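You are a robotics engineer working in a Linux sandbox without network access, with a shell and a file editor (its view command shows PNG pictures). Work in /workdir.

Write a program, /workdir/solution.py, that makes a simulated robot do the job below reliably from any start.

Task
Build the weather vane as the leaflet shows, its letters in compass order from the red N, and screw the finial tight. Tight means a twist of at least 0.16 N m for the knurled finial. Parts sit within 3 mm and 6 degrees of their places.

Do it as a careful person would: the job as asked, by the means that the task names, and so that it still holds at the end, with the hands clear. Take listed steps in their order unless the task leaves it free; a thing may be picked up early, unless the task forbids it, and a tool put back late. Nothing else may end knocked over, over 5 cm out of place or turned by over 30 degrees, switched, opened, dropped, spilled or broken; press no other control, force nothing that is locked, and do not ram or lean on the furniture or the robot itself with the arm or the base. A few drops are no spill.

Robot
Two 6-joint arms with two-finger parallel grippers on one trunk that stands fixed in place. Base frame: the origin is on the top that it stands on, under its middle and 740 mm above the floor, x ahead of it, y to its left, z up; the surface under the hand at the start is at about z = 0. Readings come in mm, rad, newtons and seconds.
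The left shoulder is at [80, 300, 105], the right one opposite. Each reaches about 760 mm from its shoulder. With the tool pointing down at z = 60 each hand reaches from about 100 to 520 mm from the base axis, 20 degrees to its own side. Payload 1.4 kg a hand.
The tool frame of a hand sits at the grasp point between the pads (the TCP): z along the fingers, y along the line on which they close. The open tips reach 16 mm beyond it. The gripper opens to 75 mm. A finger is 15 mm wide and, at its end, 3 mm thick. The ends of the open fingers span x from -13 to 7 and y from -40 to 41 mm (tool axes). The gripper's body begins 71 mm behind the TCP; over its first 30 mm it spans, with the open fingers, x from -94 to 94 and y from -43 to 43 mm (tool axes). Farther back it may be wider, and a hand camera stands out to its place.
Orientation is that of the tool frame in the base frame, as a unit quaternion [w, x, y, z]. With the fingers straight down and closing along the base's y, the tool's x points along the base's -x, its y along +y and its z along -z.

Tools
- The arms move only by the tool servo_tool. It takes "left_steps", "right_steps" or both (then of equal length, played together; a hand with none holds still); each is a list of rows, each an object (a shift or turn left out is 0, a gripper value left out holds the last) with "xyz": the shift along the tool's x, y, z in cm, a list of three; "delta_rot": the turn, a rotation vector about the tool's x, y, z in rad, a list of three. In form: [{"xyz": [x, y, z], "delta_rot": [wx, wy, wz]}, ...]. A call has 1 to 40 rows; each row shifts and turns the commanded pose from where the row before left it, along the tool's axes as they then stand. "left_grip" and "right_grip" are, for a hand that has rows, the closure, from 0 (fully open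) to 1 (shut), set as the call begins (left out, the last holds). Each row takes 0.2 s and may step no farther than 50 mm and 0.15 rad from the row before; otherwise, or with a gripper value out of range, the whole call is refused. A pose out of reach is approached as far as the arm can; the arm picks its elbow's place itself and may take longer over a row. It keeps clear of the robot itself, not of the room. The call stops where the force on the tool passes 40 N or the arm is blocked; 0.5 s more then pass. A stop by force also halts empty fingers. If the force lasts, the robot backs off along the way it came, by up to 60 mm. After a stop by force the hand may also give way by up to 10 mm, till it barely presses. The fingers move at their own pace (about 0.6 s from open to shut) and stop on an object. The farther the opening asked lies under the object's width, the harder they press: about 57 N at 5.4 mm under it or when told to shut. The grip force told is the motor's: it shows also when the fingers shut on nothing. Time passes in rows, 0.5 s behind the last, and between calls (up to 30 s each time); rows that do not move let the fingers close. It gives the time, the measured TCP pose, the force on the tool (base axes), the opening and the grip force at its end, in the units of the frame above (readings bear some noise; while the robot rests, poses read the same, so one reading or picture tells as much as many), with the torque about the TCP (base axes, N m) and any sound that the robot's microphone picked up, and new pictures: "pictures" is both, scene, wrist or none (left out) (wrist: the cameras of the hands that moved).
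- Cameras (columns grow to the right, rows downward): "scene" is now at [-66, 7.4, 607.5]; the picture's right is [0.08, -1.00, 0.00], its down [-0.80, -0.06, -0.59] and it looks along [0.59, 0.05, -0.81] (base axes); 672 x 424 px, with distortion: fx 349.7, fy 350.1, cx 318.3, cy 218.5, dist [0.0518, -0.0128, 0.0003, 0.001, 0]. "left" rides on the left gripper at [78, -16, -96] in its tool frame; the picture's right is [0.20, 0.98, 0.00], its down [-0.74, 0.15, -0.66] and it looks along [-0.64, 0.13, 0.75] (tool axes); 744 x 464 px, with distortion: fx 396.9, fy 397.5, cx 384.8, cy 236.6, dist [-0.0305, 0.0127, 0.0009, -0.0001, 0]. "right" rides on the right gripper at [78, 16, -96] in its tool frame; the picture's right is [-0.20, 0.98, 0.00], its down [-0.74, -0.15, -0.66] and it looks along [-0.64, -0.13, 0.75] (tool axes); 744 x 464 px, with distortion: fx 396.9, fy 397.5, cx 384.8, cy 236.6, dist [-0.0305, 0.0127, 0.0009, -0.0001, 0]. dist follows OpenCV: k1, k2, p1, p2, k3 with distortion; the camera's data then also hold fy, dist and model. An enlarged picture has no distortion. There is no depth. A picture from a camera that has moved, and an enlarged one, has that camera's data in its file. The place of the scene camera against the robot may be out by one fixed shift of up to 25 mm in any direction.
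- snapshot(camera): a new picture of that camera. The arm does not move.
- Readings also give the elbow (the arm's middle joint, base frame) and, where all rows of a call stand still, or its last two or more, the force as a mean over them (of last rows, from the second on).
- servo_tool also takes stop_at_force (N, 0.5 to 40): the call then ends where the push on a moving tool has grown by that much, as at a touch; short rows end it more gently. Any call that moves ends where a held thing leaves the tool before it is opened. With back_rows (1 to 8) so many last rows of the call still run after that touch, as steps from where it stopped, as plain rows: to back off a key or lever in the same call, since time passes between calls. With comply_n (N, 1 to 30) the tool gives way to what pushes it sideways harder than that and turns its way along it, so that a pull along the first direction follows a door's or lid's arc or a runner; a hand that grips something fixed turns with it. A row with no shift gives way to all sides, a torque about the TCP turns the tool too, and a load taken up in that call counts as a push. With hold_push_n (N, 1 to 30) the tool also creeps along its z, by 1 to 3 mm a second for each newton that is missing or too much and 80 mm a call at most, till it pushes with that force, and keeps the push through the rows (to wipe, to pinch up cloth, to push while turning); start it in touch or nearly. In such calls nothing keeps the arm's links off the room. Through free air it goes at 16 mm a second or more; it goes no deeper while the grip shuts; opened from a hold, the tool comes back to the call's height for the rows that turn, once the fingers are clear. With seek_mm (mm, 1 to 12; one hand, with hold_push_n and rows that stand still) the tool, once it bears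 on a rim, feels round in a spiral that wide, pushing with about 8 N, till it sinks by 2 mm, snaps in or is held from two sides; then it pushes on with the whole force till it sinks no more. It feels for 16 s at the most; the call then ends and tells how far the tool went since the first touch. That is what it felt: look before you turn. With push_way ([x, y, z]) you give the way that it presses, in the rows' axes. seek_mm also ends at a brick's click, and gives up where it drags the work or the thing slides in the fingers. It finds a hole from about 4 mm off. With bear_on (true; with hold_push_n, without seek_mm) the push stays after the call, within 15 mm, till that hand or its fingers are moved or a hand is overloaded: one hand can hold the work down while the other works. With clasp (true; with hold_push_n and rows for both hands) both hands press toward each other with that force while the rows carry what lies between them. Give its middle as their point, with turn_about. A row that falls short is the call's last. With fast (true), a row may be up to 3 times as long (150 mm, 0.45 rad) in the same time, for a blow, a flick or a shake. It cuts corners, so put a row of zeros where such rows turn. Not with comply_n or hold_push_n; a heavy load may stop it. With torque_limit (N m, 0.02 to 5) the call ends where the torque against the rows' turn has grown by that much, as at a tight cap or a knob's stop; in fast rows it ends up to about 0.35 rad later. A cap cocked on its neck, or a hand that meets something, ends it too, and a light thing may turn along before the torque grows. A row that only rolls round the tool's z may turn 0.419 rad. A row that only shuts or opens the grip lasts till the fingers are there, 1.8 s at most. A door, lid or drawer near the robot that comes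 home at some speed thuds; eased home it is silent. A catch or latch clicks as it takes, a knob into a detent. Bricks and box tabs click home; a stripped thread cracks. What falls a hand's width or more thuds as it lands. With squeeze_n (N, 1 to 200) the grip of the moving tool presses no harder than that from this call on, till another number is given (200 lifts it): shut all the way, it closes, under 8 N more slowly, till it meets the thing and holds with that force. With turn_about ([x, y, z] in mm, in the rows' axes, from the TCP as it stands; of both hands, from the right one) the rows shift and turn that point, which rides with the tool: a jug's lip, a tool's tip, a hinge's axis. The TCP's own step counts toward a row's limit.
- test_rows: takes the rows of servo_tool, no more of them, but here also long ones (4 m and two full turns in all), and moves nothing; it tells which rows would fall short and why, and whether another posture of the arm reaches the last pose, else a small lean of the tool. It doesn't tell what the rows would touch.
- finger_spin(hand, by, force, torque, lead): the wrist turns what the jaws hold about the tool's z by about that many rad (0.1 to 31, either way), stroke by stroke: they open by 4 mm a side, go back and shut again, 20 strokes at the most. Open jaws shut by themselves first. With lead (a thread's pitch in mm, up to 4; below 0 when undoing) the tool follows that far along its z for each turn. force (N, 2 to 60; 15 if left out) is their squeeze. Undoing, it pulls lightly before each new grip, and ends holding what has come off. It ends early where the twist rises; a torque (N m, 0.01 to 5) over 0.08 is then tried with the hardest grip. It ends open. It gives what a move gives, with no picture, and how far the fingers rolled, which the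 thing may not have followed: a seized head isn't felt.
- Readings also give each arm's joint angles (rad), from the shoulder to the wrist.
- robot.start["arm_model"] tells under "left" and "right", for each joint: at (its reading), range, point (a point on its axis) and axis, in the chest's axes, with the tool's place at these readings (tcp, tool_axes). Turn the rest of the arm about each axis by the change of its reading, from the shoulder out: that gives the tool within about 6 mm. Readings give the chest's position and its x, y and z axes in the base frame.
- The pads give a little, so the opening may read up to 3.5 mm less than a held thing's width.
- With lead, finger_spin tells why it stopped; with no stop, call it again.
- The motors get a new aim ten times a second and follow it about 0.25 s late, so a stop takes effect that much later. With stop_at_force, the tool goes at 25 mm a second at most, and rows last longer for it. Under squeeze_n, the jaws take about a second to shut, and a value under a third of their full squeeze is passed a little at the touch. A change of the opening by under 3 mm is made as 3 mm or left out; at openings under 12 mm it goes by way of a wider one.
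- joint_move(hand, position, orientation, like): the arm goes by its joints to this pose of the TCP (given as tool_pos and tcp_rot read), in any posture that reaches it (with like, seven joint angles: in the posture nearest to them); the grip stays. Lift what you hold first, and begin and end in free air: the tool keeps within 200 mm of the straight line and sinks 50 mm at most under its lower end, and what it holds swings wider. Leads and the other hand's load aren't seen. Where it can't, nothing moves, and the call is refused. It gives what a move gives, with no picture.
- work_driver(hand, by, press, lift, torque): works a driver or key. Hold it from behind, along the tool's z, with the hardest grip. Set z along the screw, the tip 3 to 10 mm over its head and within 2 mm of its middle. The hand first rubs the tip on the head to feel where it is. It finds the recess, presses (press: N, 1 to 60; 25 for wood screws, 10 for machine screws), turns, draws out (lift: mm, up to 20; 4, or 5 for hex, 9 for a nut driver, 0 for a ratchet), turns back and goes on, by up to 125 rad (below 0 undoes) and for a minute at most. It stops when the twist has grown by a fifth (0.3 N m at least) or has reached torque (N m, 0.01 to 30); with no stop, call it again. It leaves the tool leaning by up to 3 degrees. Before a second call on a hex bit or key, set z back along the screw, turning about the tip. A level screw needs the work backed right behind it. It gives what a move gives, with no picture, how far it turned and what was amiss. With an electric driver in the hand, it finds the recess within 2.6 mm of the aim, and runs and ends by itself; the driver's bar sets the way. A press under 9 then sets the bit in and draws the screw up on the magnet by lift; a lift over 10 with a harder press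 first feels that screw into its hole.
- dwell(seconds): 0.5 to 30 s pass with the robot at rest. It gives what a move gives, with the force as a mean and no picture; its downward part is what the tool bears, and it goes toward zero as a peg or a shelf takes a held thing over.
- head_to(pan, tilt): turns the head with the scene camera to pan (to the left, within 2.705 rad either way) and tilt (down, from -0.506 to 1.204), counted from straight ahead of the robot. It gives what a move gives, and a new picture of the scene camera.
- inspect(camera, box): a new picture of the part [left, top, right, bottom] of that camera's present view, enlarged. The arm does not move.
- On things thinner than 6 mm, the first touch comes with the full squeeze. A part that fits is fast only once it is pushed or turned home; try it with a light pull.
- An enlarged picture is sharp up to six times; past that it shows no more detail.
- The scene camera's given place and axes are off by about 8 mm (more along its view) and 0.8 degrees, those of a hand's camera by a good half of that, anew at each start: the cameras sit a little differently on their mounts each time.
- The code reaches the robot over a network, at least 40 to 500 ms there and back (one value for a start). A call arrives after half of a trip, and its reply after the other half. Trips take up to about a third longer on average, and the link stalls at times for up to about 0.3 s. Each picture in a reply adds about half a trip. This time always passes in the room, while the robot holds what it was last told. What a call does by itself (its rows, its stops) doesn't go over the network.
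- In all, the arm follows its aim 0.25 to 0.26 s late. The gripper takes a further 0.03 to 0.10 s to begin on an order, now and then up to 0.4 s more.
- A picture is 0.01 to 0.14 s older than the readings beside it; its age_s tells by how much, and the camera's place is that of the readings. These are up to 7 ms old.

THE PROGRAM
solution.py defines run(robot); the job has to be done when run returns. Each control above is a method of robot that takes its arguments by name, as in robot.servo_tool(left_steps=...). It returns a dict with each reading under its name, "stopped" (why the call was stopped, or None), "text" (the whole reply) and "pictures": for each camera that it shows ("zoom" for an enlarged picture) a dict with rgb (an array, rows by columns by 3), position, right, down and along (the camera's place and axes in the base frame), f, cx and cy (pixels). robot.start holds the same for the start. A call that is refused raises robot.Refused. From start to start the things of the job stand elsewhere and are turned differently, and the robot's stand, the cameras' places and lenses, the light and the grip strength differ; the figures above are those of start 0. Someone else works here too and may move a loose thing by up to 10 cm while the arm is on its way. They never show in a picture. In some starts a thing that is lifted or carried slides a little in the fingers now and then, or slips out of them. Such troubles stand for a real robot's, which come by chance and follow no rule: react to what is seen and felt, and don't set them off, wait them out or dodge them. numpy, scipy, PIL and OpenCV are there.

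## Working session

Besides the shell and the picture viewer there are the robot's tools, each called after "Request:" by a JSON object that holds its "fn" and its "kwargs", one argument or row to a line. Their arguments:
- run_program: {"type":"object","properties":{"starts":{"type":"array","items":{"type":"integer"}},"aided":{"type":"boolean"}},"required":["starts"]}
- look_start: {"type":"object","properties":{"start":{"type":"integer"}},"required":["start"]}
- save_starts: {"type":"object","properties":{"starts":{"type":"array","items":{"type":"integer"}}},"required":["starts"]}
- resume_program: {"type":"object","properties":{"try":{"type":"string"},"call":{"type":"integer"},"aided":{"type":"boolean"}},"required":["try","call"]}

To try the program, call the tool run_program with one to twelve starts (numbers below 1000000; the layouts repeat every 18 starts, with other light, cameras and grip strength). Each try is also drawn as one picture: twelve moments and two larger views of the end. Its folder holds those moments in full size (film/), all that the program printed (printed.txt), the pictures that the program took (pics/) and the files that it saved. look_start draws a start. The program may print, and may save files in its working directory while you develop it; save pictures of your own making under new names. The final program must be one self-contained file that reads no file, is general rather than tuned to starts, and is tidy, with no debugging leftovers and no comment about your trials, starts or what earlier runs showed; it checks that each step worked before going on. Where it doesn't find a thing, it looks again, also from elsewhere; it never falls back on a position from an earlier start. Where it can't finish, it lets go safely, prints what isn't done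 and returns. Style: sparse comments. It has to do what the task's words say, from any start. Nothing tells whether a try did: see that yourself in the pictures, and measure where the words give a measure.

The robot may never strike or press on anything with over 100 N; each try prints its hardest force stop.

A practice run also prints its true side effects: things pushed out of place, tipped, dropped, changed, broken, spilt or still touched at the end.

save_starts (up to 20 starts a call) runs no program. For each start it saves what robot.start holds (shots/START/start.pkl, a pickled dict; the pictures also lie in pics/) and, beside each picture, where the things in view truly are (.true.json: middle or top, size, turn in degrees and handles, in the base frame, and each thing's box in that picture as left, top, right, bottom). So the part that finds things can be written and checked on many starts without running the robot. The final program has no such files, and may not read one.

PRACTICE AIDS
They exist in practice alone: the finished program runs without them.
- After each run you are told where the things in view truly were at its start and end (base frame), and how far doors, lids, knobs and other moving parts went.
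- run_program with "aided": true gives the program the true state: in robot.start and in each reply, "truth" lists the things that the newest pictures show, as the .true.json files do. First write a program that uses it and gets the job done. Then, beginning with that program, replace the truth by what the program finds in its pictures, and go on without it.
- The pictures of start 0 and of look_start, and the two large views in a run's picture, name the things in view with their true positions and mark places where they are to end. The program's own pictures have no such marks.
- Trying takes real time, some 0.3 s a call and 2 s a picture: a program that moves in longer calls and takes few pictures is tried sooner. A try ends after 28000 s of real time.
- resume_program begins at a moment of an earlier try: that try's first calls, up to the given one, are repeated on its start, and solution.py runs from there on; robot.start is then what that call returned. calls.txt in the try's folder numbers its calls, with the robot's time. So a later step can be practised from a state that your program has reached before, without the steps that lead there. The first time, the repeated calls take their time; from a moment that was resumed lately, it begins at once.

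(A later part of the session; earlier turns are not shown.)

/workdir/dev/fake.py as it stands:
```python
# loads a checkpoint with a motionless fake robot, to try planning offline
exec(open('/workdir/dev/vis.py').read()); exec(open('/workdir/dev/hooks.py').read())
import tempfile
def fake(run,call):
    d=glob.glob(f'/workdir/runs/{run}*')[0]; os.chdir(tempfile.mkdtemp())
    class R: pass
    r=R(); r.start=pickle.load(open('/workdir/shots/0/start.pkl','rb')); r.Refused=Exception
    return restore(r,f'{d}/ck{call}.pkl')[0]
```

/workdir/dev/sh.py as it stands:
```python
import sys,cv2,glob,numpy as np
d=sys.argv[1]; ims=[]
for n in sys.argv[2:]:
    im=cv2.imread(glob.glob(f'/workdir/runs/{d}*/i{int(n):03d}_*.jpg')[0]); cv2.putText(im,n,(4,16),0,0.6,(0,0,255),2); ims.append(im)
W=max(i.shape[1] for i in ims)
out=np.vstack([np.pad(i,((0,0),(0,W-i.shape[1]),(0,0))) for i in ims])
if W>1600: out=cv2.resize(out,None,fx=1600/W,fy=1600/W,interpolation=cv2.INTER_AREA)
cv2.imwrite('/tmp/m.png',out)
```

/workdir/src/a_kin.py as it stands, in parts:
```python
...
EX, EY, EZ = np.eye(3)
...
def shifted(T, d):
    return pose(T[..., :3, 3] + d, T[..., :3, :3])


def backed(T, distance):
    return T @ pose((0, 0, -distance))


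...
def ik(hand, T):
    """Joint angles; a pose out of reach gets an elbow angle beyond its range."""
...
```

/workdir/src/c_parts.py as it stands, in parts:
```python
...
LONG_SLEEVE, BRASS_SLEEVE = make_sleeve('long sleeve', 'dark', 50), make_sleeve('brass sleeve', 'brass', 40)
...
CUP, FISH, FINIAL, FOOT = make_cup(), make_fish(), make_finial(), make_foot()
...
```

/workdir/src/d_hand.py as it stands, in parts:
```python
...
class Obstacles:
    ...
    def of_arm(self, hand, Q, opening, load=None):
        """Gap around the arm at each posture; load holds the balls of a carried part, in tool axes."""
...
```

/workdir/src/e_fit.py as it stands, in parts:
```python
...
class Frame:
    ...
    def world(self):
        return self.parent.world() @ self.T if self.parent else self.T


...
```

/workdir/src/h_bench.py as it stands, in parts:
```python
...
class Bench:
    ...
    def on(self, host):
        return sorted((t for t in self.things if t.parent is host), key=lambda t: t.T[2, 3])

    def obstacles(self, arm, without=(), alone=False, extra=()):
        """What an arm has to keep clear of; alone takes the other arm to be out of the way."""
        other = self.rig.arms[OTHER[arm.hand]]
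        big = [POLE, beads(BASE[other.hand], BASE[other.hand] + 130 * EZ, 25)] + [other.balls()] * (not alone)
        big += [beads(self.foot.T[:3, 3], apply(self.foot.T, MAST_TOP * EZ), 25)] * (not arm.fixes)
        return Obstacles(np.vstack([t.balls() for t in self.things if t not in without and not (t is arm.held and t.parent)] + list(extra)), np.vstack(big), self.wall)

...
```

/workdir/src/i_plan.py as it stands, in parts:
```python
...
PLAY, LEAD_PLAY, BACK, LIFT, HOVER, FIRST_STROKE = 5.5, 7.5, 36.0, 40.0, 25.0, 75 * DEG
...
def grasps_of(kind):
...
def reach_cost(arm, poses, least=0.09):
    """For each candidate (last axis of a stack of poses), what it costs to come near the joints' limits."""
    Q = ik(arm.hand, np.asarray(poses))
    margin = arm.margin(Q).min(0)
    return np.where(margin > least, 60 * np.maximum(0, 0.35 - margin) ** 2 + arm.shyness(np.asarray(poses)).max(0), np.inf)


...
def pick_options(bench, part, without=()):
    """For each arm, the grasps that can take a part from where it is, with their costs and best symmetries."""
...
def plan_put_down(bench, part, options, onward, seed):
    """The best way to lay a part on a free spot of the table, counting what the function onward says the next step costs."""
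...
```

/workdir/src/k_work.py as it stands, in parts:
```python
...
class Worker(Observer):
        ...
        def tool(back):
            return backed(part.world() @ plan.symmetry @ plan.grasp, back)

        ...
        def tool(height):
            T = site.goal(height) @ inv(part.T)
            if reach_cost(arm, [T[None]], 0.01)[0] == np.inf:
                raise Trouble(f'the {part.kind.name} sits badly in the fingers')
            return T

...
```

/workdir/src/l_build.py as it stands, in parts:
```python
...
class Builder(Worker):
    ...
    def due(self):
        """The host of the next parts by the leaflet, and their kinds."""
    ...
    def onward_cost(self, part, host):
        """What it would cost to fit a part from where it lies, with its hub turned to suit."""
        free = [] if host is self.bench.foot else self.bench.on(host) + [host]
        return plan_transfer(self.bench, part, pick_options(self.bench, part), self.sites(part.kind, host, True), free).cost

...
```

View /tmp/m.png

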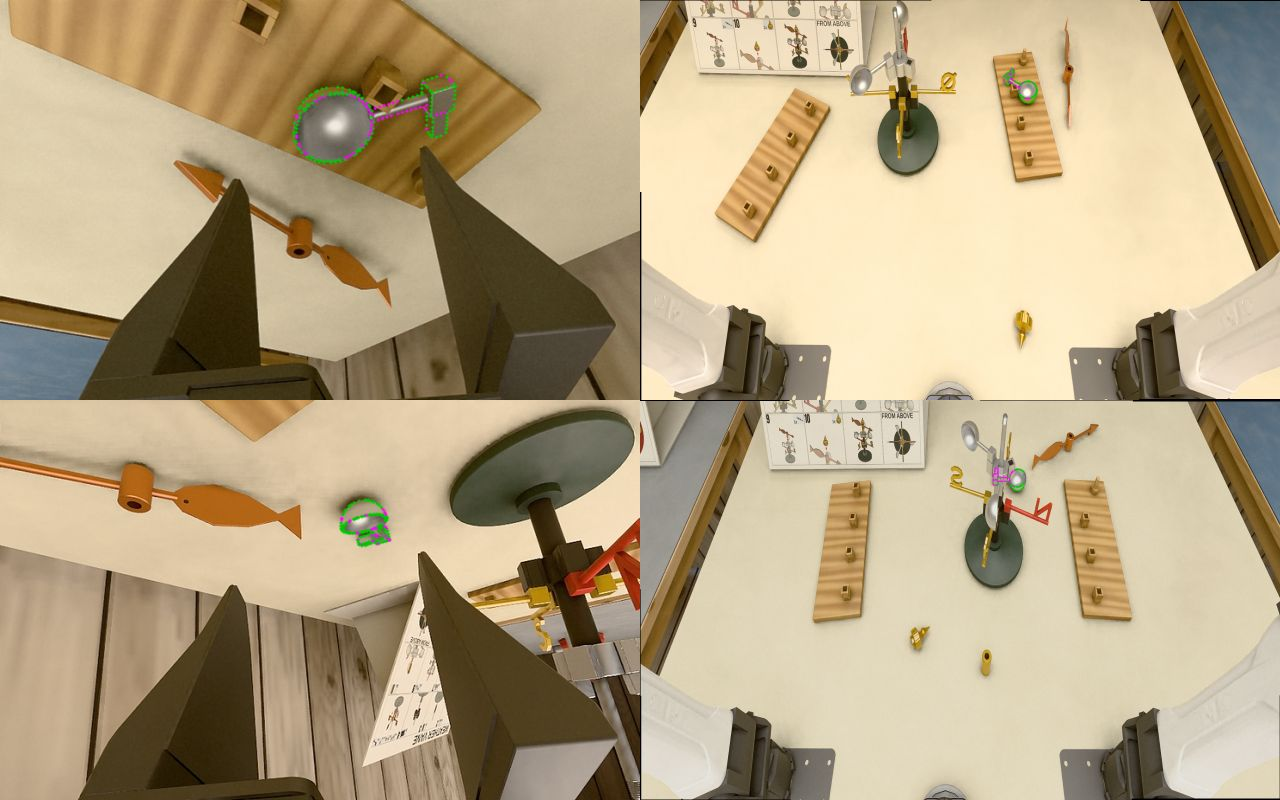

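```bash
cd /workdir && cat > dev/why.py <<'EOF'
def why(b,part,without=()):
    g=grasps_of(part.kind); tool=((part.world()@g.symmetries)[:,None]@g.T).reshape(-1,4,4); W=np.tile(g.width,len(g.symmetries))
    for arm in b.rig.arms.values():
        k=tool[:,2,2]<0.2; n0=k.sum()
        rc=reach_cost(arm,[tool[k],backed(tool[k],BACK),shifted(tool[k],LIFT*EZ)]); T=tool[k][np.isfinite(rc)]; w=W[k][np.isfinite(rc)]; rc=rc[np.isfinite(rc)]
        if not len(T): print('  ',arm.hand,n0,'none in reach'); continue
        def gap(wo):
            ob=b.obstacles(arm,[part]+wo,alone=True)
            return np.min([ob.of_arm(arm.hand,ik(arm.hand,P),w+2*PLAY) for P in (T,backed(T,BACK/2),backed(T,BACK),shifted(T,LIFT*EZ))],0)
        G=gap(list(without)); vane=[t for t in b.things if t.parent]; G2=gap(vane); G3=gap([t for t in b.things if t is not b.foot])
        print('  ',arm.hand,n0,'reach',len(T),'free',(G>0.5).sum(),f'best gap {G.max():.1f}','| bare vane',(G2>0.5).sum(),f'{G2.max():.1f}','| only foot',(G3>0.5).sum(),f'{G3.max():.1f}', 'mincost',rc[G>0.5].min() if (G>0.5).any() else '')
EOF
cat > /tmp/t.py <<'EOF'
exec(open('/workdir/dev/fake.py').read()); exec(open('/workdir/dev/why.py').read())
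for run,c in (('028_start0',842),('028_start7',738)):
    w=fake(run,c); b=w.bench
    for part in [t for t in b.on(None) if t.kind in (CUP,FISH,FINIAL,BRASS_SLEEVE)]:
        print(run,part.kind.name,part.T[:3,3].round()); why(b,part)
    cup=[t for t in b.on(None) if t.kind is CUP][0]; host,_=w.due()
    o=pick_options(b,cup); print([(a[0].hand,a[3].min()) for a in o])
    print(plan_put_down(b,cup,o,lambda:0,1).cost, plan_put_down(b,cup,o,lambda:w.onward_cost(cup,host),1).cost)
EOF
python3 /tmp/t.py; sed -n 110,193p src/d_hand.py; sed -n 60,171p src/a_kin.py
```

```text
028_start0 brass sleeve [521. 103.   0.]
   left 9600 reach 1656 free 0 best gap -1.3 | bare vane 276 25.3 | only foot 374 27.4 mincost 
   right 9600 reach 794 free 0 best gap -10.0 | bare vane 72 24.1 | only foot 72 24.1 mincost 
028_start0 fish pointer [ 519. -289.    3.]
   left 487 reach 68 free 0 best gap -3.0 | bare vane 0 -3.0 | only foot 1 1.0 mincost 
   right 487 reach 133 free 65 best gap 11.2 | bare vane 65 11.2 | only foot 76 11.2 mincost 2.6389499308544205e-16
028_start0 finial [ 129. -131.   14.]
   left 2268 reach 400 free 30 best gap 8.0 | bare vane 30 8.0 | only foot 30 8.0 mincost 2.483314892773646e-13
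   right 2268 reach 402 free 86 best gap 8.0 | bare vane 86 8.0 | only foot 86 8.0 mincost 3.315373668524683e-17
028_start0 wind cup [ 511. -145.   18.]
   left 458 reach 155 free 0 best gap -5.6 | bare vane 0 -5.6 | only foot 42 13.4 mincost 
   right 458 reach 94 free 0 best gap -4.2 | bare vane 0 -4.2 | only foot 76 17.5 mincost 
[]
inf inf
028_start7 brass sleeve [190. -75.   0.]
   left 9600 reach 2782 free 724 best gap 28.0 | bare vane 1138 28.0 | only foot 1174 28.0 mincost 1.1806802839087232e-15
   right 9600 reach 3216 free 948 best gap 28.0 | bare vane 1412 28.0 | only foot 1412 28.0 mincost 4.027243665498487e-15
028_start7 fish pointer [ 600. -328.    2.]
   left 485 none in reach
   right 485 reach 68 free 22 best gap 10.4 | bare vane 22 10.4 | only foot 24 10.4 mincost 4.323740160503842e-19
028_start7 wind cup [ 524. -121.    7.]
   left 458 reach 108 free 0 best gap -14.5 | bare vane 2 1.7 | only foot 2 1.7 mincost 
   right 458 reach 110 free 0 best gap -3.3 | bare vane 15 6.3 | only foot 15 6.3 mincost 
028_start7 finial [220.  75.  14.]
   left 2260 reach 236 free 44 best gap 7.3 | bare vane 56 8.0 | only foot 56 8.0 mincost 1.9191868531853028e-08
   right 2260 reach 396 free 36 best gap 8.0 | bare vane 66 8.0 | only foot 66 8.0 mincost 6.005764736143271e-17
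[]
inf inf
    return (np.linalg.norm(centres[:, :, None] - balls[:, :3], axis=3) - balls[:, 3]).min(2) - radii


def from_line(P, a, b):
    P, d = P - a[..., None, :], (b - a)[..., None, :]
    return np.linalg.norm(P - d * np.clip((P * d).sum(-1) / (d * d).sum(-1), 0, 1)[..., None], axis=-1)


def body_gaps(hand, Q, opening):
    """How much nearer the robot would let a hand come to its own upper arm and to the bases."""
    shoulder, elbow, _, _, T = arm_points(hand, Q)
    gaps = np.full((len(Q), 1), FAR)
    near = np.min([np.linalg.norm(T[:, :2, 3] - base[:2], axis=1) for base in BASE.values()], 0) < 300
    if near.any():
        lens = BODIES[hand].pieces[3].points
        finger = vec((7, 3, 16), (-5, 3, 16), (7, 7, -10), (-27, 7, -10), (7, 18, -37), (-51, 18, -37), (-93, 27, -51))
        body = np.stack(grid((-98, -46, 6), (-50, 0, 50), (-62, -89)), 1)
        P = [apply(T[near], finger * (1, s, 1)) + s * (opening[near] / 2 * T[near, :3, 1])[:, None] for s in (1, -1)]
        P = np.concatenate(P + [apply(T[near], np.vstack([body, lens]))], 1)
        limit = np.r_[np.full(P.shape[1] - len(lens), 52), np.full(len(lens), 44)]
        lines = [from_line(P, shoulder[near], elbow[near]) - limit]
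        for base in BASE.values():
            lines += [from_line(P, base, base + 100 * EZ) - limit - 16, from_line(P, base - 85 * EY, base + 85 * EY) - 52]
        gaps[near, 0] = np.min(lines, (0, 2))
    return gaps


JOINT_LEVER = vec(500, 500, 400, 260, 220, 130)


def joint_line(a, b, step=14.0):
    return np.linspace(a, b, int(norm((b - a) * JOINT_LEVER) / step) + 2)


def find_path(hand, start, goal, obstacles, opening, load=None):
    """Postures from start to goal that keep well clear, leaving and entering narrow places straight; None if there are none."""
    def gaps(Q):
        return obstacles.of_arm(hand, Q, opening, load)

    def way_out(q):
        T, best = fk(hand, q), (gaps(q[None])[0] + 3, q)
        for back, up in ((45, 0), (30, 30), (0, 45), (80, 0), (55, 55), (0, 90)):
            Q = joint_line(q, ik(hand, shifted(backed(T, back), up * EZ)))
            gap = gaps(Q)
            if best[0] < 22 and joint_margin(Q[-1]) > 0.05 and gap.min() > gap[0] - 2 and gap[-1] > best[0]:
                best = gap[-1], Q[-1]
        return best[1]

    path = find_way(hand, way_out(start), way_out(goal), gaps) if norm(goal - start) > 0.25 else None
    return [start, *path, goal] if path else find_way(hand, start, goal, gaps)


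def find_way(hand, start, goal, gaps):
    """Joins two postures, straight or by one or two waypoints."""
    ends = np.array([start, goal])
    end_gaps, end_places = gaps(ends), fk(hand, ends)[:, :3, 3]

    def free(a, b, margin):
        Q = joint_line(a, b)
        away = np.linalg.norm(fk(hand, Q)[:, None, :3, 3] - end_places, axis=2)
        need = np.minimum(margin, (end_gaps - 3 + 0.1 * away).min(1))
        return all((gaps(Q[k::4]) >= need[k::4]).all() for k in (2, 0, 1, 3))

    rng = np.random.default_rng(0)
    for margin in (24, 14):
        if free(start, goal, margin):
            return [start, goal]
        t = rng.uniform(0, 1, (500, 1))
        via = start + t * (goal - start) + rng.normal(0, 1, (500, 6)) * rng.uniform(0.05, 0.6, (500, 1))
        via -= rng.uniform(0, 0.6, (500, 1)) * vec(0, 1, 0.3, -0.6, 0, 0)
        via = via[joint_margin(via) > 0.05]
        via = via[gaps(via) >= margin]
        via = via[np.argsort(sum(np.linalg.norm((via - q) * JOINT_LEVER, axis=1) for q in ends))]
        outward, inward = [], []
        for q in np.vstack([via[:40], via[40::4]]):
            first, last = free(start, q, margin), free(q, goal, margin)
            if first and last:
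                return [start, q, goal]
            for a, b in ([(q, b) for b in inward[:5]] if first else [(a, q) for a in outward[:5]] if last else []):
                if free(a, b, margin):
                    return [start, a, b, goal]
            outward += [q] * first
            inward += [q] * last
    return None

def rz(a):
    return spin(2, a)


def pose(p=(0, 0, 0), R=np.eye(3)):
    T = np.zeros(np.broadcast_shapes(np.shape(p)[:-1], np.shape(R)[:-2]) + (4, 4))
    T[..., :3, :3], T[..., :3, 3], T[..., 3, 3] = R, p, 1
    return T


def inv(T):
    R = np.swapaxes(T[..., :3, :3], -1, -2)
    return pose(-(R @ T[..., :3, 3:])[..., 0], R)


def apply(T, P):
    if T.ndim == 2:
        return np.asarray(P, float) @ T[:3, :3].T + T[:3, 3]
    return np.asarray(P, float) @ np.swapaxes(T[:, :3, :3], 1, 2) + T[:, None, :3, 3]


def shifted(T, d):
    return pose(T[..., :3, 3] + d, T[..., :3, :3])


def backed(T, distance):
    return T @ pose((0, 0, -distance))


def turning(R, about):
    return pose(about - R @ about, R)


def tool_rot(azimuth, lean=0.0, roll=0.0):
    """Fingers down, swung out by lean toward azimuth, then rolled about their own axis."""
    return rz(azimuth) @ ry(PI - lean) @ rz(roll)


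def heading(v):
    return np.arctan2(v[..., 1], v[..., 0])


def between(A, B, n):
    """n + 1 poses on the straight way from A to B."""
    t = np.linspace(0, 1, n + 1)[:, None]
    R = A[:3, :3] @ Rot.from_rotvec(t * rotvec(A[:3, :3].T @ B[:3, :3])).as_matrix()
    return pose(A[:3, 3] + t * (B[:3, 3] - A[:3, 3]), R)


def apart(A, B):
    return norm(A[:3, 3] - B[:3, 3]), norm(rotvec(A[:3, :3].T @ B[:3, :3]))


def offset(A, B):
    """The shift and the turn that lead from A to B."""
    return np.concatenate([(B - A)[..., :3, 3], rotvec(B[..., :3, :3] @ np.swapaxes(A[..., :3, :3], -1, -2))], -1)


def grid(*axes):
    return [a.ravel() for a in np.meshgrid(*axes, indexing='ij')]


# ---------------------------------------------------------------- arm kinematics

BASE = {hand: vec(60, 300 * s, 0) for hand, s in SIDE.items()}
SHOULDER_R, SHOULDER_Z = 20.0, 104.9
UPPER, FORE, FORE_BEND, WRIST = 264.05, 252.25, 0.2400, 73.9
TCP_IN_WRIST = vec(44.0, 0.0, 166.35)
Q_LOW = vec(-2.583, -1.536, FORE_BEND + 0.2, -1.536, -1.536, -2.059)
Q_HIGH = vec(2.583, 2.059, 3.054, 1.536, 1.536, 2.059)


def arm_points(hand, q):
    """Shoulder, elbow, wrist pitch joint, the wrist's pose before its yaw and roll, and the tool's pose."""
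    q0, q1, q2, q3, q4, q5 = np.moveaxis(q, -1, 0)
    A = rz(q0)
    s = BASE[hand] + A @ vec(SHOULDER_R, 0, SHOULDER_Z)
    e = s + (A @ ry(q1))[..., 2] * UPPER
    w = e + (A @ ry(q1 + q2 - FORE_BEND))[..., 2] * FORE
    H = A @ ry(q1 + q2 + q3)
    c = w + H[..., 2] * WRIST
    R = H @ rx(q4) @ rz(q5)
    return s, e, w, pose(c, H), pose(c + R @ TCP_IN_WRIST, R)


def fk(hand, q):
    return arm_points(hand, q)[4]


def ik(hand, T):
    """Joint angles; a pose out of reach gets an elbow angle beyond its range."""
    R = T[..., :3, :3]
    c = T[..., :3, 3] - R @ TCP_IN_WRIST - BASE[hand]
    q0 = heading(c)
    M = rz(-q0) @ R
    pitch = wrap(np.arctan2(M[..., 0, 2], M[..., 2, 2]) - 2.6) + 2.6
    r = np.hypot(c[..., 0], c[..., 1]) - SHOULDER_R - WRIST * np.sin(pitch)
    z = c[..., 2] - SHOULDER_Z - WRIST * np.cos(pitch)
    b = np.arccos(np.clip((r * r + z * z - UPPER ** 2 - FORE ** 2) / (2 * UPPER * FORE), -1, 1))
    q1 = np.arctan2(r, z) - np.arctan2(FORE * np.sin(b), UPPER + FORE * np.cos(b))
    q2 = b + FORE_BEND
    q4 = -np.arcsin(np.clip(M[..., 1, 2], -1, 1))
    return np.stack([q0, q1, q2, pitch - q1 - q2, q4, np.arctan2(M[..., 1, 0], M[..., 1, 1])], -1)


def joint_margin(q):
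    """Angle to the nearest joint limit; near the wrist's lock and the base's axis it counts for less."""
    margin = np.minimum(q - Q_LOW, Q_HIGH - q).min(-1)
    pitch = q[..., 1:4].sum(-1)
    out = SHOULDER_R + UPPER * np.sin(q[..., 1]) + FORE * np.sin(q[..., 1] + q[..., 2] - FORE_BEND) + WRIST * np.sin(pitch)
    return np.minimum(np.minimum(margin, 1.3 - abs(q[..., 4])), (out - 40) / 300)
```

```bash
cd /workdir && awk '$3>="i40" && $3 ~ /^i(4[0-9]|5[0-6])$/' runs/028_start5/log.txt | grep -v review | cut -c1-230; python3 dev/sh.py 028_start5 43 44 46
```

```text
266s c139 i40 seated four-way hub 0.83 [-0.15 0.18 0.33] [-0.31 -0.67 -0.33]
266s c139 i40 CHECKPOINT 139
267s c139 i40 PLAN east letter left peg 1.73 6 0 0
267s c139 i40 post right 60 1.48
272s c141 i40 locate right 0.66 11 8 [3.52 0.74]
274s c143 i41 turn four-way hub 1.15 290.3 111.3
274s c143 i41 measure ((four-w (0.80/469 0.73/408)) (foot (0.90/405 0.93/309)) (long s (0.48/53 0.87/106))) ([-1.37 1.88 0.34 0.16] [0.26 0.18 0.29 0.92] [0.02 -0.02 0 0])
277s c145 i42 locate left 0.7 4 4 [13.5 1.87]
279s c147 i43 measure ((east l (0.71/414 0.85/193))) ([-0.75 -4.45 -1.15 2.61] [-0.28 -2.34 0.42 1.42])
283s c150 i44 measure ((east l (0.18/343 0.38/274))) ([1.72 0.22 -1.5 0.52] [-0.32 -0.96 1.07 3.26])
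283s c150 i45 measure ((east l (0.27/341 0.36/124))) ([5.52 3.07 -7.45 0.91] [2.8 -5.19 0.66 9.51])
283s c150 i46 measure ((east l (0.34/377 0.51/132))) ([5.39 3.02 -7.17 1.18] [2.46 -16.9 -1.55 10.2])
283s c150 i47 TROUBLE the east letter is not where it was
302s c166 i47 turn four-way hub 1.05 88.8 -5.75
305s c166 i48 CHECKPOINT 166
312s c168 i48 locate left 0.6 14 10 [5.78 0.16]
317s c168 i49 examine west letter (0.71 0.06 0.12 0.17 0.35 0.29 0.25 0.1 0.19 0.27 0.17 0.16 0.16) [0.6 0.84] [334.9 229 29.8] [-0.03 -0.02 1]
317s c168 i50 CHECKPOINT 168
323s c170 i50 locate left 0.55 12 9 [8.08 0.48]
328s c170 i51 examine south letter (0.65 0.13 0.09 0.09 0.29 0.47 0.3 0.1 0.1 0.04 0.24 0.27 0.25) [0.24 0.63] [463.3 238 30.8] [-0.04 -0.03 1]
328s c170 i52 CHECKPOINT 170
335s c172 i52 locate left 0.59 14 10 [2.95 0.8]
339s c172 i53 examine east letter (0.67 0.12 0.08 0.1 0.45 0.33 0.41 0.17 0.2 0.09 0.32 0.08 0.06) [0.85 2.2] [270.3 224.5 31.5] [-0.06 -0.03 1]
339s c172 i54 CHECKPOINT 172
345s c174 i54 locate left 0.6 11 7 [3.32 0.49]
350s c174 i55 examine north letter (0.84 0.1 0.12 0.16 0.3 0.29 0.41 0.33 0.33 0.23 0.28 0.3 0.25) [1.91 2.36] [399.3 232.8 30.4] [-0.04 -0.02 1]
350s c174 i56 CHECKPOINT 174
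350s c174 i56 PLAN south letter left peg 1.57 6 0 0
350s c174 i56 post right 60 1.47
357s c176 i56 locate right 0.67 11 7 [3.8 0.18]
```

View /tmp/m.png

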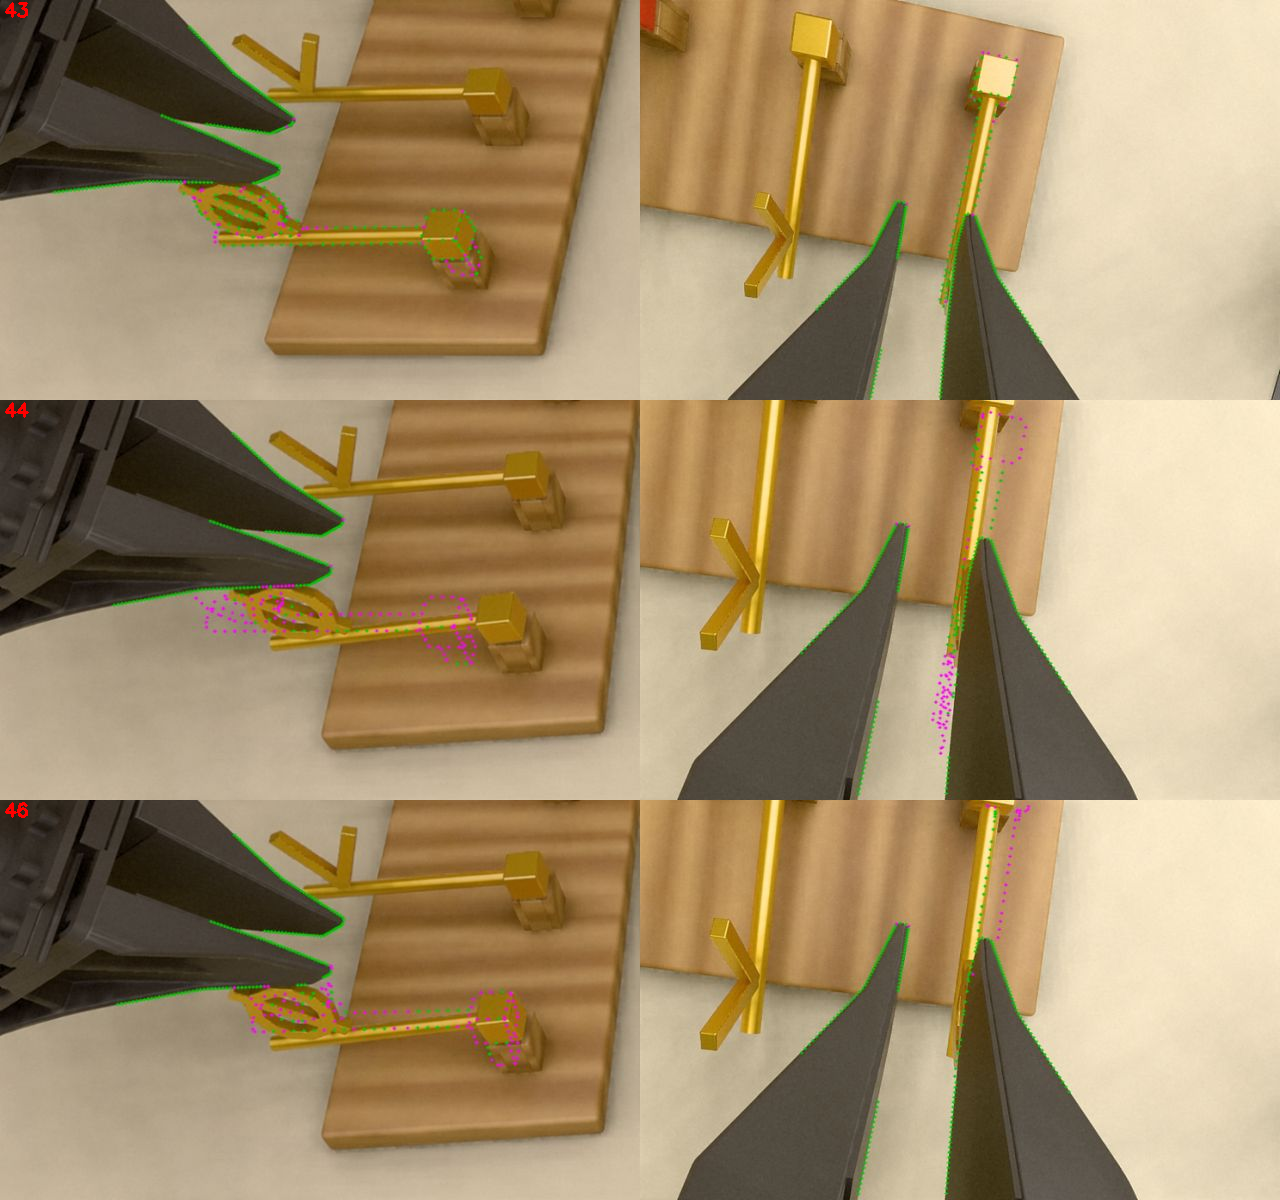

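```bash
cd /workdir && cat > dev/rg.sh <<'EOF'
#!/bin/bash
# rg.sh RUN from to [omit]: log lines by image index
awk -v a=$2 -v b=$3 '{n=substr($3,2)+0} n>=a && n<=b' /workdir/runs/$1*/log.txt | grep -v -E " (${4:-review|CHECKPOINT}) " | cut -d' ' -f2- | cut -c1-${W:-220}
EOF
chmod +x dev/rg.sh; dev/rg.sh 028_start0 166 179; echo; dev/rg.sh 028_start0 203 248 'review|CHECKPOINT|measure|turn'; python3 dev/sh.py 028_start0 171 176 177
```

```text
c540 i166 seated three-way hub 0.89 [-0.37 0.09 0.07] [-0.34 -0.24 -0.49]
c542 i166 locate right 0.56 15 9 [2.8 0.92]
c542 i167 examine wind cup (0.69 0.48 0.3 0.54 0.19 0.09 0.05 0.68 0.67 0.3 0.68 0.68 0.68) [3.14 2.45] [329.2 -269.4 6.61] [0.18 0.98 0]
c544 i168 locate right 0.62 12 7 [1.93 0.52]
c544 i169 examine wind cup (0.68 0.69 0.5 0.49 0.28 0.23 0.24 0.67 0.5 0.68 -0.01 0.07 0.02) [3.49 4.08] [236.4 -29.4 7.21] [0.18 0.98 0]
c546 i170 locate right 0.62 13 6 [6.26 0.76]
c546 i171 examine wind cup (0.45 0.35 0.19 0.08 0.19 0.19 0.24 0.21 0.24 0.18 0.48 0.48 0.48) [1.17 1.13] [501.4 -135.6 42.4] [-0.31 0.74 0.6]
c546 i172 PLAN wind cup left peg 5.6 12.5 0 0
c546 i172 post right 3 3.46
c548 i172 locate right 0.63 12 10 [5.42 1.36]
c550 i173 turn three-way hub 1.15 264.7 130.3
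c550 i173 measure ((three- (0.89/366 0.85/247)) (foot (0.94/218 0.92/75)) (long s (0.77/60 0.86/93))) ([-0.83 -2.22 -0.7 0.08] [0.32 -0.44 0.02 1.34] [-0.07 -0.04 -0 0])
c552 i174 locate left 0.73 6 5 [3.31 0.79]
c554 i175 measure ((wind c (0.00/0 0.64/281))) ([-0.17 -0.37 0.2 0.05] [-3.11 0.99 2.96 3.79])
c557 i176 measure ((wind c (0.00/0 0.66/290))) ([-0.87 -0.88 -0.76 0.17] [1.37 1.38 0.43 0.98])
c560 i177 measure ((wind c (0.00/0 0.66/281))) ([0.11 -0.1 0.17 0.02] [-0.17 0.15 -0.1 0.16])
c560 i178 pick miss [0.37 -0.35 0.42]
c562 i178 width 0 [-0.31 -2.26 -0.42]
c563 i178 TROUBLE the fingers missed the wind cup
c580 i178 turn four-way hub 1.05 514.2 -177.1
c580 i178 turn three-way hub 1.05 143.3 22.9
c582 i179 locate right 0.68 14 7 [3 0.16]

c651 i203 DELIVER peg 4.97 0
c651 i203 post left 2 6.89
c653 i203 locate right 0.65 14 10 [4.99 1.71]
c657 i205 off [-0.13 0.81 13.2] [-0.88 1.01 -0.14] [0.21 0.2 0.18]
c661 i206 off [2.18 0.09 4.86] [-0.09 0.11 -0.04] [0.21 0.19 0.18]
c665 i207 off [2.14 0.06 4.08] [0.34 -0.14 0.08] [0.2 0.19 0.19]
c669 i208 off [1.56 -0.08 2.06] [-0.09 0.3 0.32] [0.21 0.2 0.2]
c673 i209 off [-2.15 -1.25 4.25] [0.01 -0.26 -0.18] [0.25 0.2 0.18]
c677 i210 off [-2.09 -0.6 3.97] [0.37 -0.13 -0.23] [0.21 0.19 0.17]
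c681 i211 off [-0.39 -0.04 2.86] [0.26 0.24 0.19] [0.22 0.19 0.18]
c685 i212 off [-0.28 0.04 -1.48] [0.07 0.33 0.41] [0.27 0.24 0.38]
c689 i213 off [0.23 -0.26 9.63] [-0.28 0.2 -0.55] [0.21 0.21 0.18]
c693 i214 off [2.31 0.1 5.76] [-0.11 0.17 0.06] [0.2 0.2 0.17]
c697 i216 off [2.29 1.11 0.84] [0.26 0.35 0.68] [0.27 0.25 0.23]
c701 i217 off [-1.13 -0.09 3.64] [0.02 -0.27 -0.22] [0.21 0.19 0.17]
c705 i219 off [-1.44 -0.64 5.92] [-0.07 -0.21 -0.35] [0.24 0.21 0.18]
c709 i220 off [-0.52 -0.69 5.48] [-0.2 -0.13 -0.16] [0.21 0.19 0.16]
c713 i221 off [-0.92 -0.23 -0.92] [-1.01 -0.39 0.12] [0.23 0.2 0.31]
c717 i222 off [-1.18 0.28 12.8] [0.33 -0.02 -0.5] [0.21 0.21 0.18]
c721 i224 off [-1.38 0.38 6.06] [-0.45 0.06 -0.14] [0.23 0.22 0.2]
c725 i225 off [0.84 0.24 7.48] [0.07 0.01 0.34] [0.2 0.2 0.17]
c729 i226 off [0.04 0.15 -1.96] [-0.04 -0.12 -0.05] [0.28 0.23 0.35]
c733 i227 off [0.54 0.41 9.09] [-0.03 -0.42 -1.24] [0.21 0.21 0.18]
c737 i228 off [3.28 -0.66 5.44] [-0.55 -0.09 0.1] [0.18 0.2 0.16]
c741 i230 off [-0.51 0.22 3.34] [0.46 0.34 0.14] [0.19 0.21 0.17]
c745 i231 off [-0.9 0.1 -1.08] [-0.08 0 0.43] [0.19 0.2 0.29]
c745 i231 TROUBLE the wind cup does not go in
c764 i232 DELIVER peg 8.22 0
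c764 i232 post left 1 7.82
c766 i232 locate left 0.63 13 11 [4.85 0.47]
c771 i234 locate right 0.73 14 13 [3.69 0.84]
c775 i236 off [-3.27 2.55 9.86] [-0.05 1.31 -0.5] [0.2 0.19 0.16]
c779 i237 off [1 -0.46 6.19] [0.1 0.04 -0.22] [0.18 0.19 0.16]
c783 i238 off [1.38 -0.25 3.51] [-0.03 0.19 0.12] [0.17 0.19 0.16]
c787 i239 off [-0.27 -0.35 2.92] [-0.19 0.04 0.11] [0.17 0.18 0.16]
c791 i240 off [-0.39 -0.72 -1.19] [-0.29 -1.56 1.2] [0.19 0.2 0.29]
c795 i241 off [-3.39 -0.58 9.91] [-0.44 1.14 0.16] [0.25 0.2 0.19]
c799 i242 off [0.61 0.55 7.42] [-0.21 -0.22 -0.47] [0.19 0.2 0.16]
c803 i243 off [1.85 0.84 4.35] [-0.08 0.01 0.14] [0.2 0.2 0.17]
c807 i244 off [2.56 0.52 5.49] [0.08 0.09 0.27] [0.19 0.2 0.16]
c811 i245 off [0.16 0.5 1] [0.26 0.02 0.3] [0.18 0.19 0.17]
c815 i246 off [-0.13 -0.27 -5.73] [0.15 0.18 0.2] [0.34 0.31 0.55]
c819 i247 off [-0.06 -0.43 -15.9] [0.75 -0.61 2.96] [0.28 0.28 0.35]
c824 i248 seated wind cup 0.9 [-0.01 0.02 -0.05] [0.48 0.14 0.85]
c824 i248 TROUBLE no hand gets at the wind cup
```

View /tmp/m.png

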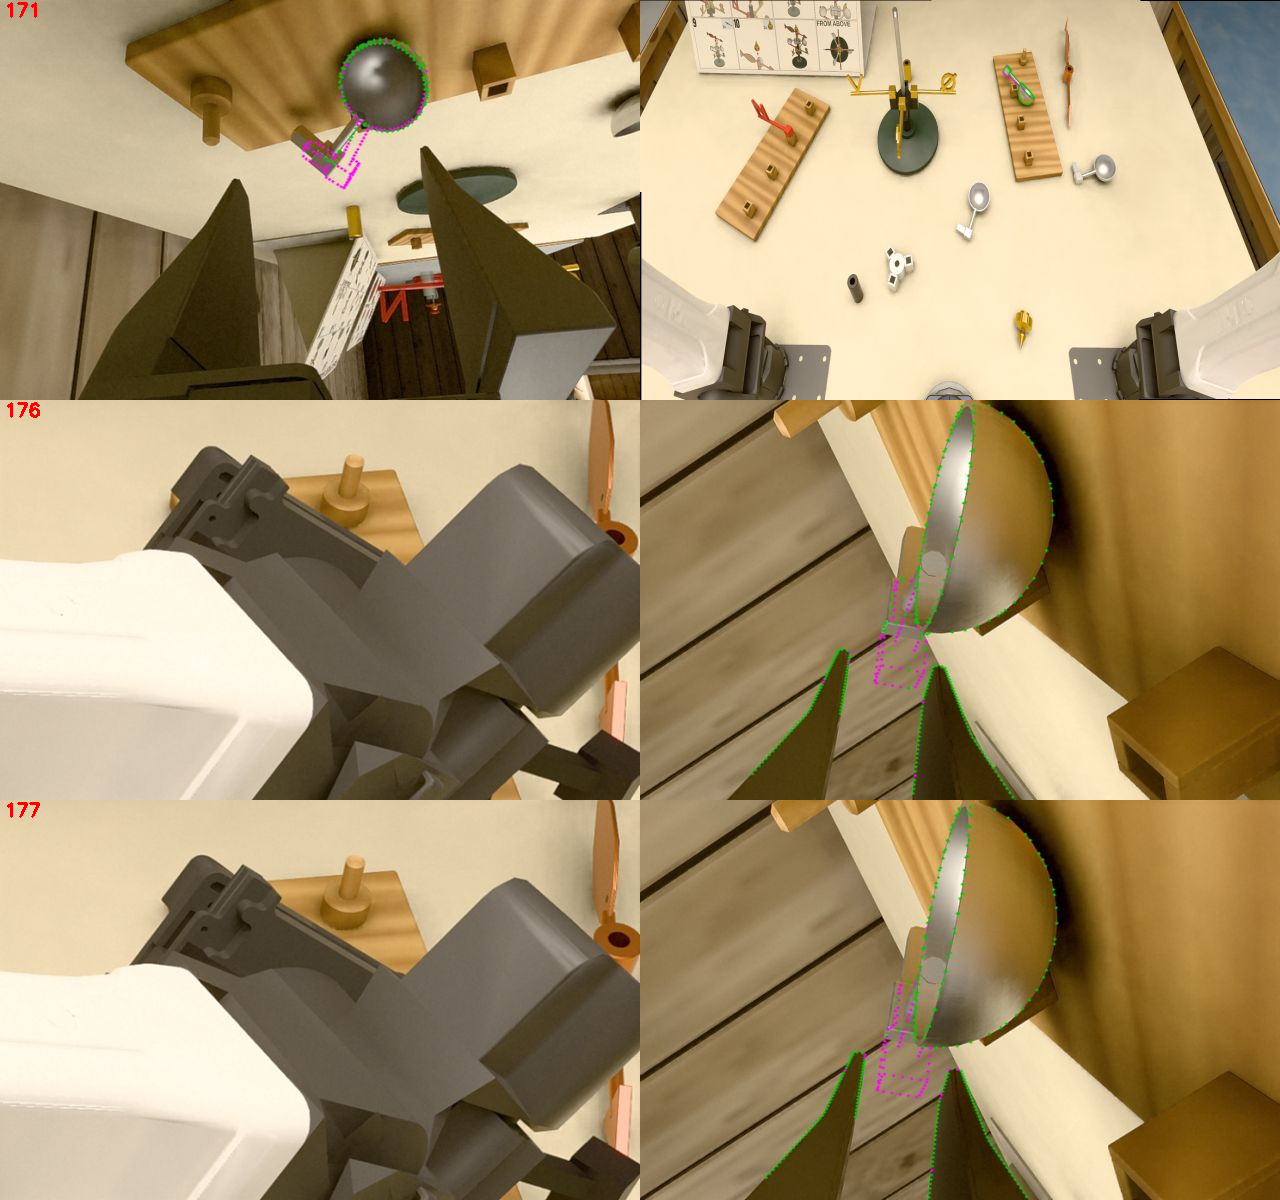

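```bash
cd /workdir && dev/rg.sh 028_start0 66 68;  dev/rg.sh 028_start0 110 112; dev/rg.sh 028_start5 123 125; dev/rg.sh 028_start17 323 334;  python3 dev/sh.py 028_start0 67 111; cp /tmp/m.png /tmp/a.png; python3 dev/sh.py 028_start5 124; python3 -c "
import cv2,numpy as np; cv2.imwrite('/tmp/m.png',np.vstack([cv2.imread('/tmp/a.png'),cv2.imread('/tmp/m.png')]))"
```

```text
c210 i66 pick miss [-0.42 -0.37 -0.84]
c215 i66 locate left 0.59 9 7 [2.09 0.39]
c217 i67 turn four-way hub -5.82 181.8 64.2
c217 i67 measure ((four-w (0.00/0 0.79/337)) (foot (0.88/64 0.92/432)) (east l (0.00/0 0.56/472))) ([-0.09 -0.38 -0.07 0.1] [0.42 -0.22 0.42 1.32] [0.25 0.08 0 0] [-0.01 0.03 0.21 0.8])
c217 i68 swept 60 [1.41 -0 53.9] 0.36
c217 i68 TROUBLE the four-way hub is not seen after its turn
c232 i68 turn four-way hub 1.05 268.3 -52.3
c364 i110 pick miss [0.45 0.03 -0.03]
c370 i110 locate right 0.6 10 5 [2.31 0.67]
c372 i111 turn four-way hub -5.82 692.1 -117.7
c372 i111 measure ((four-w (0.67/314 0.67/239)) (foot (0.92/670 0.95/121)) (west l (0.84/370 0.99/16)) (east l (0.60/336 0.20/158)) (south  (0.73/355 0.66/470))) ([0.79 1.5 -1.37 0.74] [-0.01 0.37 -0.16 1.03] [0.05 0.09 
c372 i112 swept 105 [-0 -2.58 99.2] 0.41
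c372 i112 TROUBLE the four-way hub is not seen after its turn
c387 i112 turn four-way hub 1.05 481.9 -139.1
c268 i123 pick miss [1.24 -0.38 2.03]
c274 i123 locate left 0.51 11 6 [4.44 0.64]
c276 i124 turn four-way hub -10.4 175.6 -30.4
c276 i124 measure ((four-w (0.00/0 0.47/245)) (foot (0.00/0 0.97/384)) (south  (0.00/0 0.28/242)) (east l (0.00/0 0.57/557))) ([0.74 1.84 -0.38 1.79] [0.11 0.21 0.29 2.23] [-0 -0.01 0 0] [-0.02 -0.02 -0.23 2.69] [-0.03 0
c276 i125 swept 105 [1.78 1.78 96.6] 0.18
c276 i125 TROUBLE the four-way hub is not seen after its turn
c292 i125 turn four-way hub 3.35 209.3 -114.6
c903 i323 PLAN finial left lay 20.9 28 0 0
c905 i323 locate left 0.77 3 3 [4.42 0.78]
c907 i324 measure ((finial (0.12/144 0.84/180))) ([-1.95 -0.42 -0.96 2.63] [-4.76 1.29 -0.65 2.45])
c907 i325 measure ((finial (0.13/134 0.53/170))) ([3.01 -1.36 -4.4 0.96] [-4.03 4.83 1.08 5.45])
c910 i326 measure ((finial (0.24/68 0.83/172))) ([1.41 -0.14 0.74 0.38] [1.39 -0.32 0.59 0.54])
c910 i327 measure ((finial (0.22/73 0.82/170))) ([2.59 0.07 1.53 1.81] [2.85 0.61 0.88 1.75])
c910 i328 measure ((finial (0.22/71 0.84/171))) ([2.38 -0.34 1.07 1.54] [1.83 -0.41 0.52 1.47])
c913 i329 measure ((finial (0.22/72 0.86/171))) ([0.46 0.26 0.11 0.23] [0.3 -0.12 0.22 0.65])
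c913 i330 measure ((finial (0.20/76 0.86/167))) ([1.15 0.64 0.83 2.29] [1.44 1.06 0.44 1.54])
c913 i331 measure ((finial (0.35/67 0.86/171))) ([2.74 -8.01 -1.06 7.52] [3.09 -9.75 0.99 5.73])
c913 i332 TROUBLE the finial lies otherwise than was thought
c930 i332 turn four-way hub 1.05 495.4 -169.6
c930 i332 turn three-way hub 120.2 412 -53.9
c930 i332 turn fish pointer 1.05 163.3 -11.5
c930 i333 PLAN finial right lay 23.2 28 0 0
c932 i333 locate right 0.83 1 1 [5.74 5.83]
c934 i334 measure ((finial (0.30/123 0.79/209))) ([-1.47 0.57 -0.54 3.76] [1.1 0.24 0.19 3.33])
```

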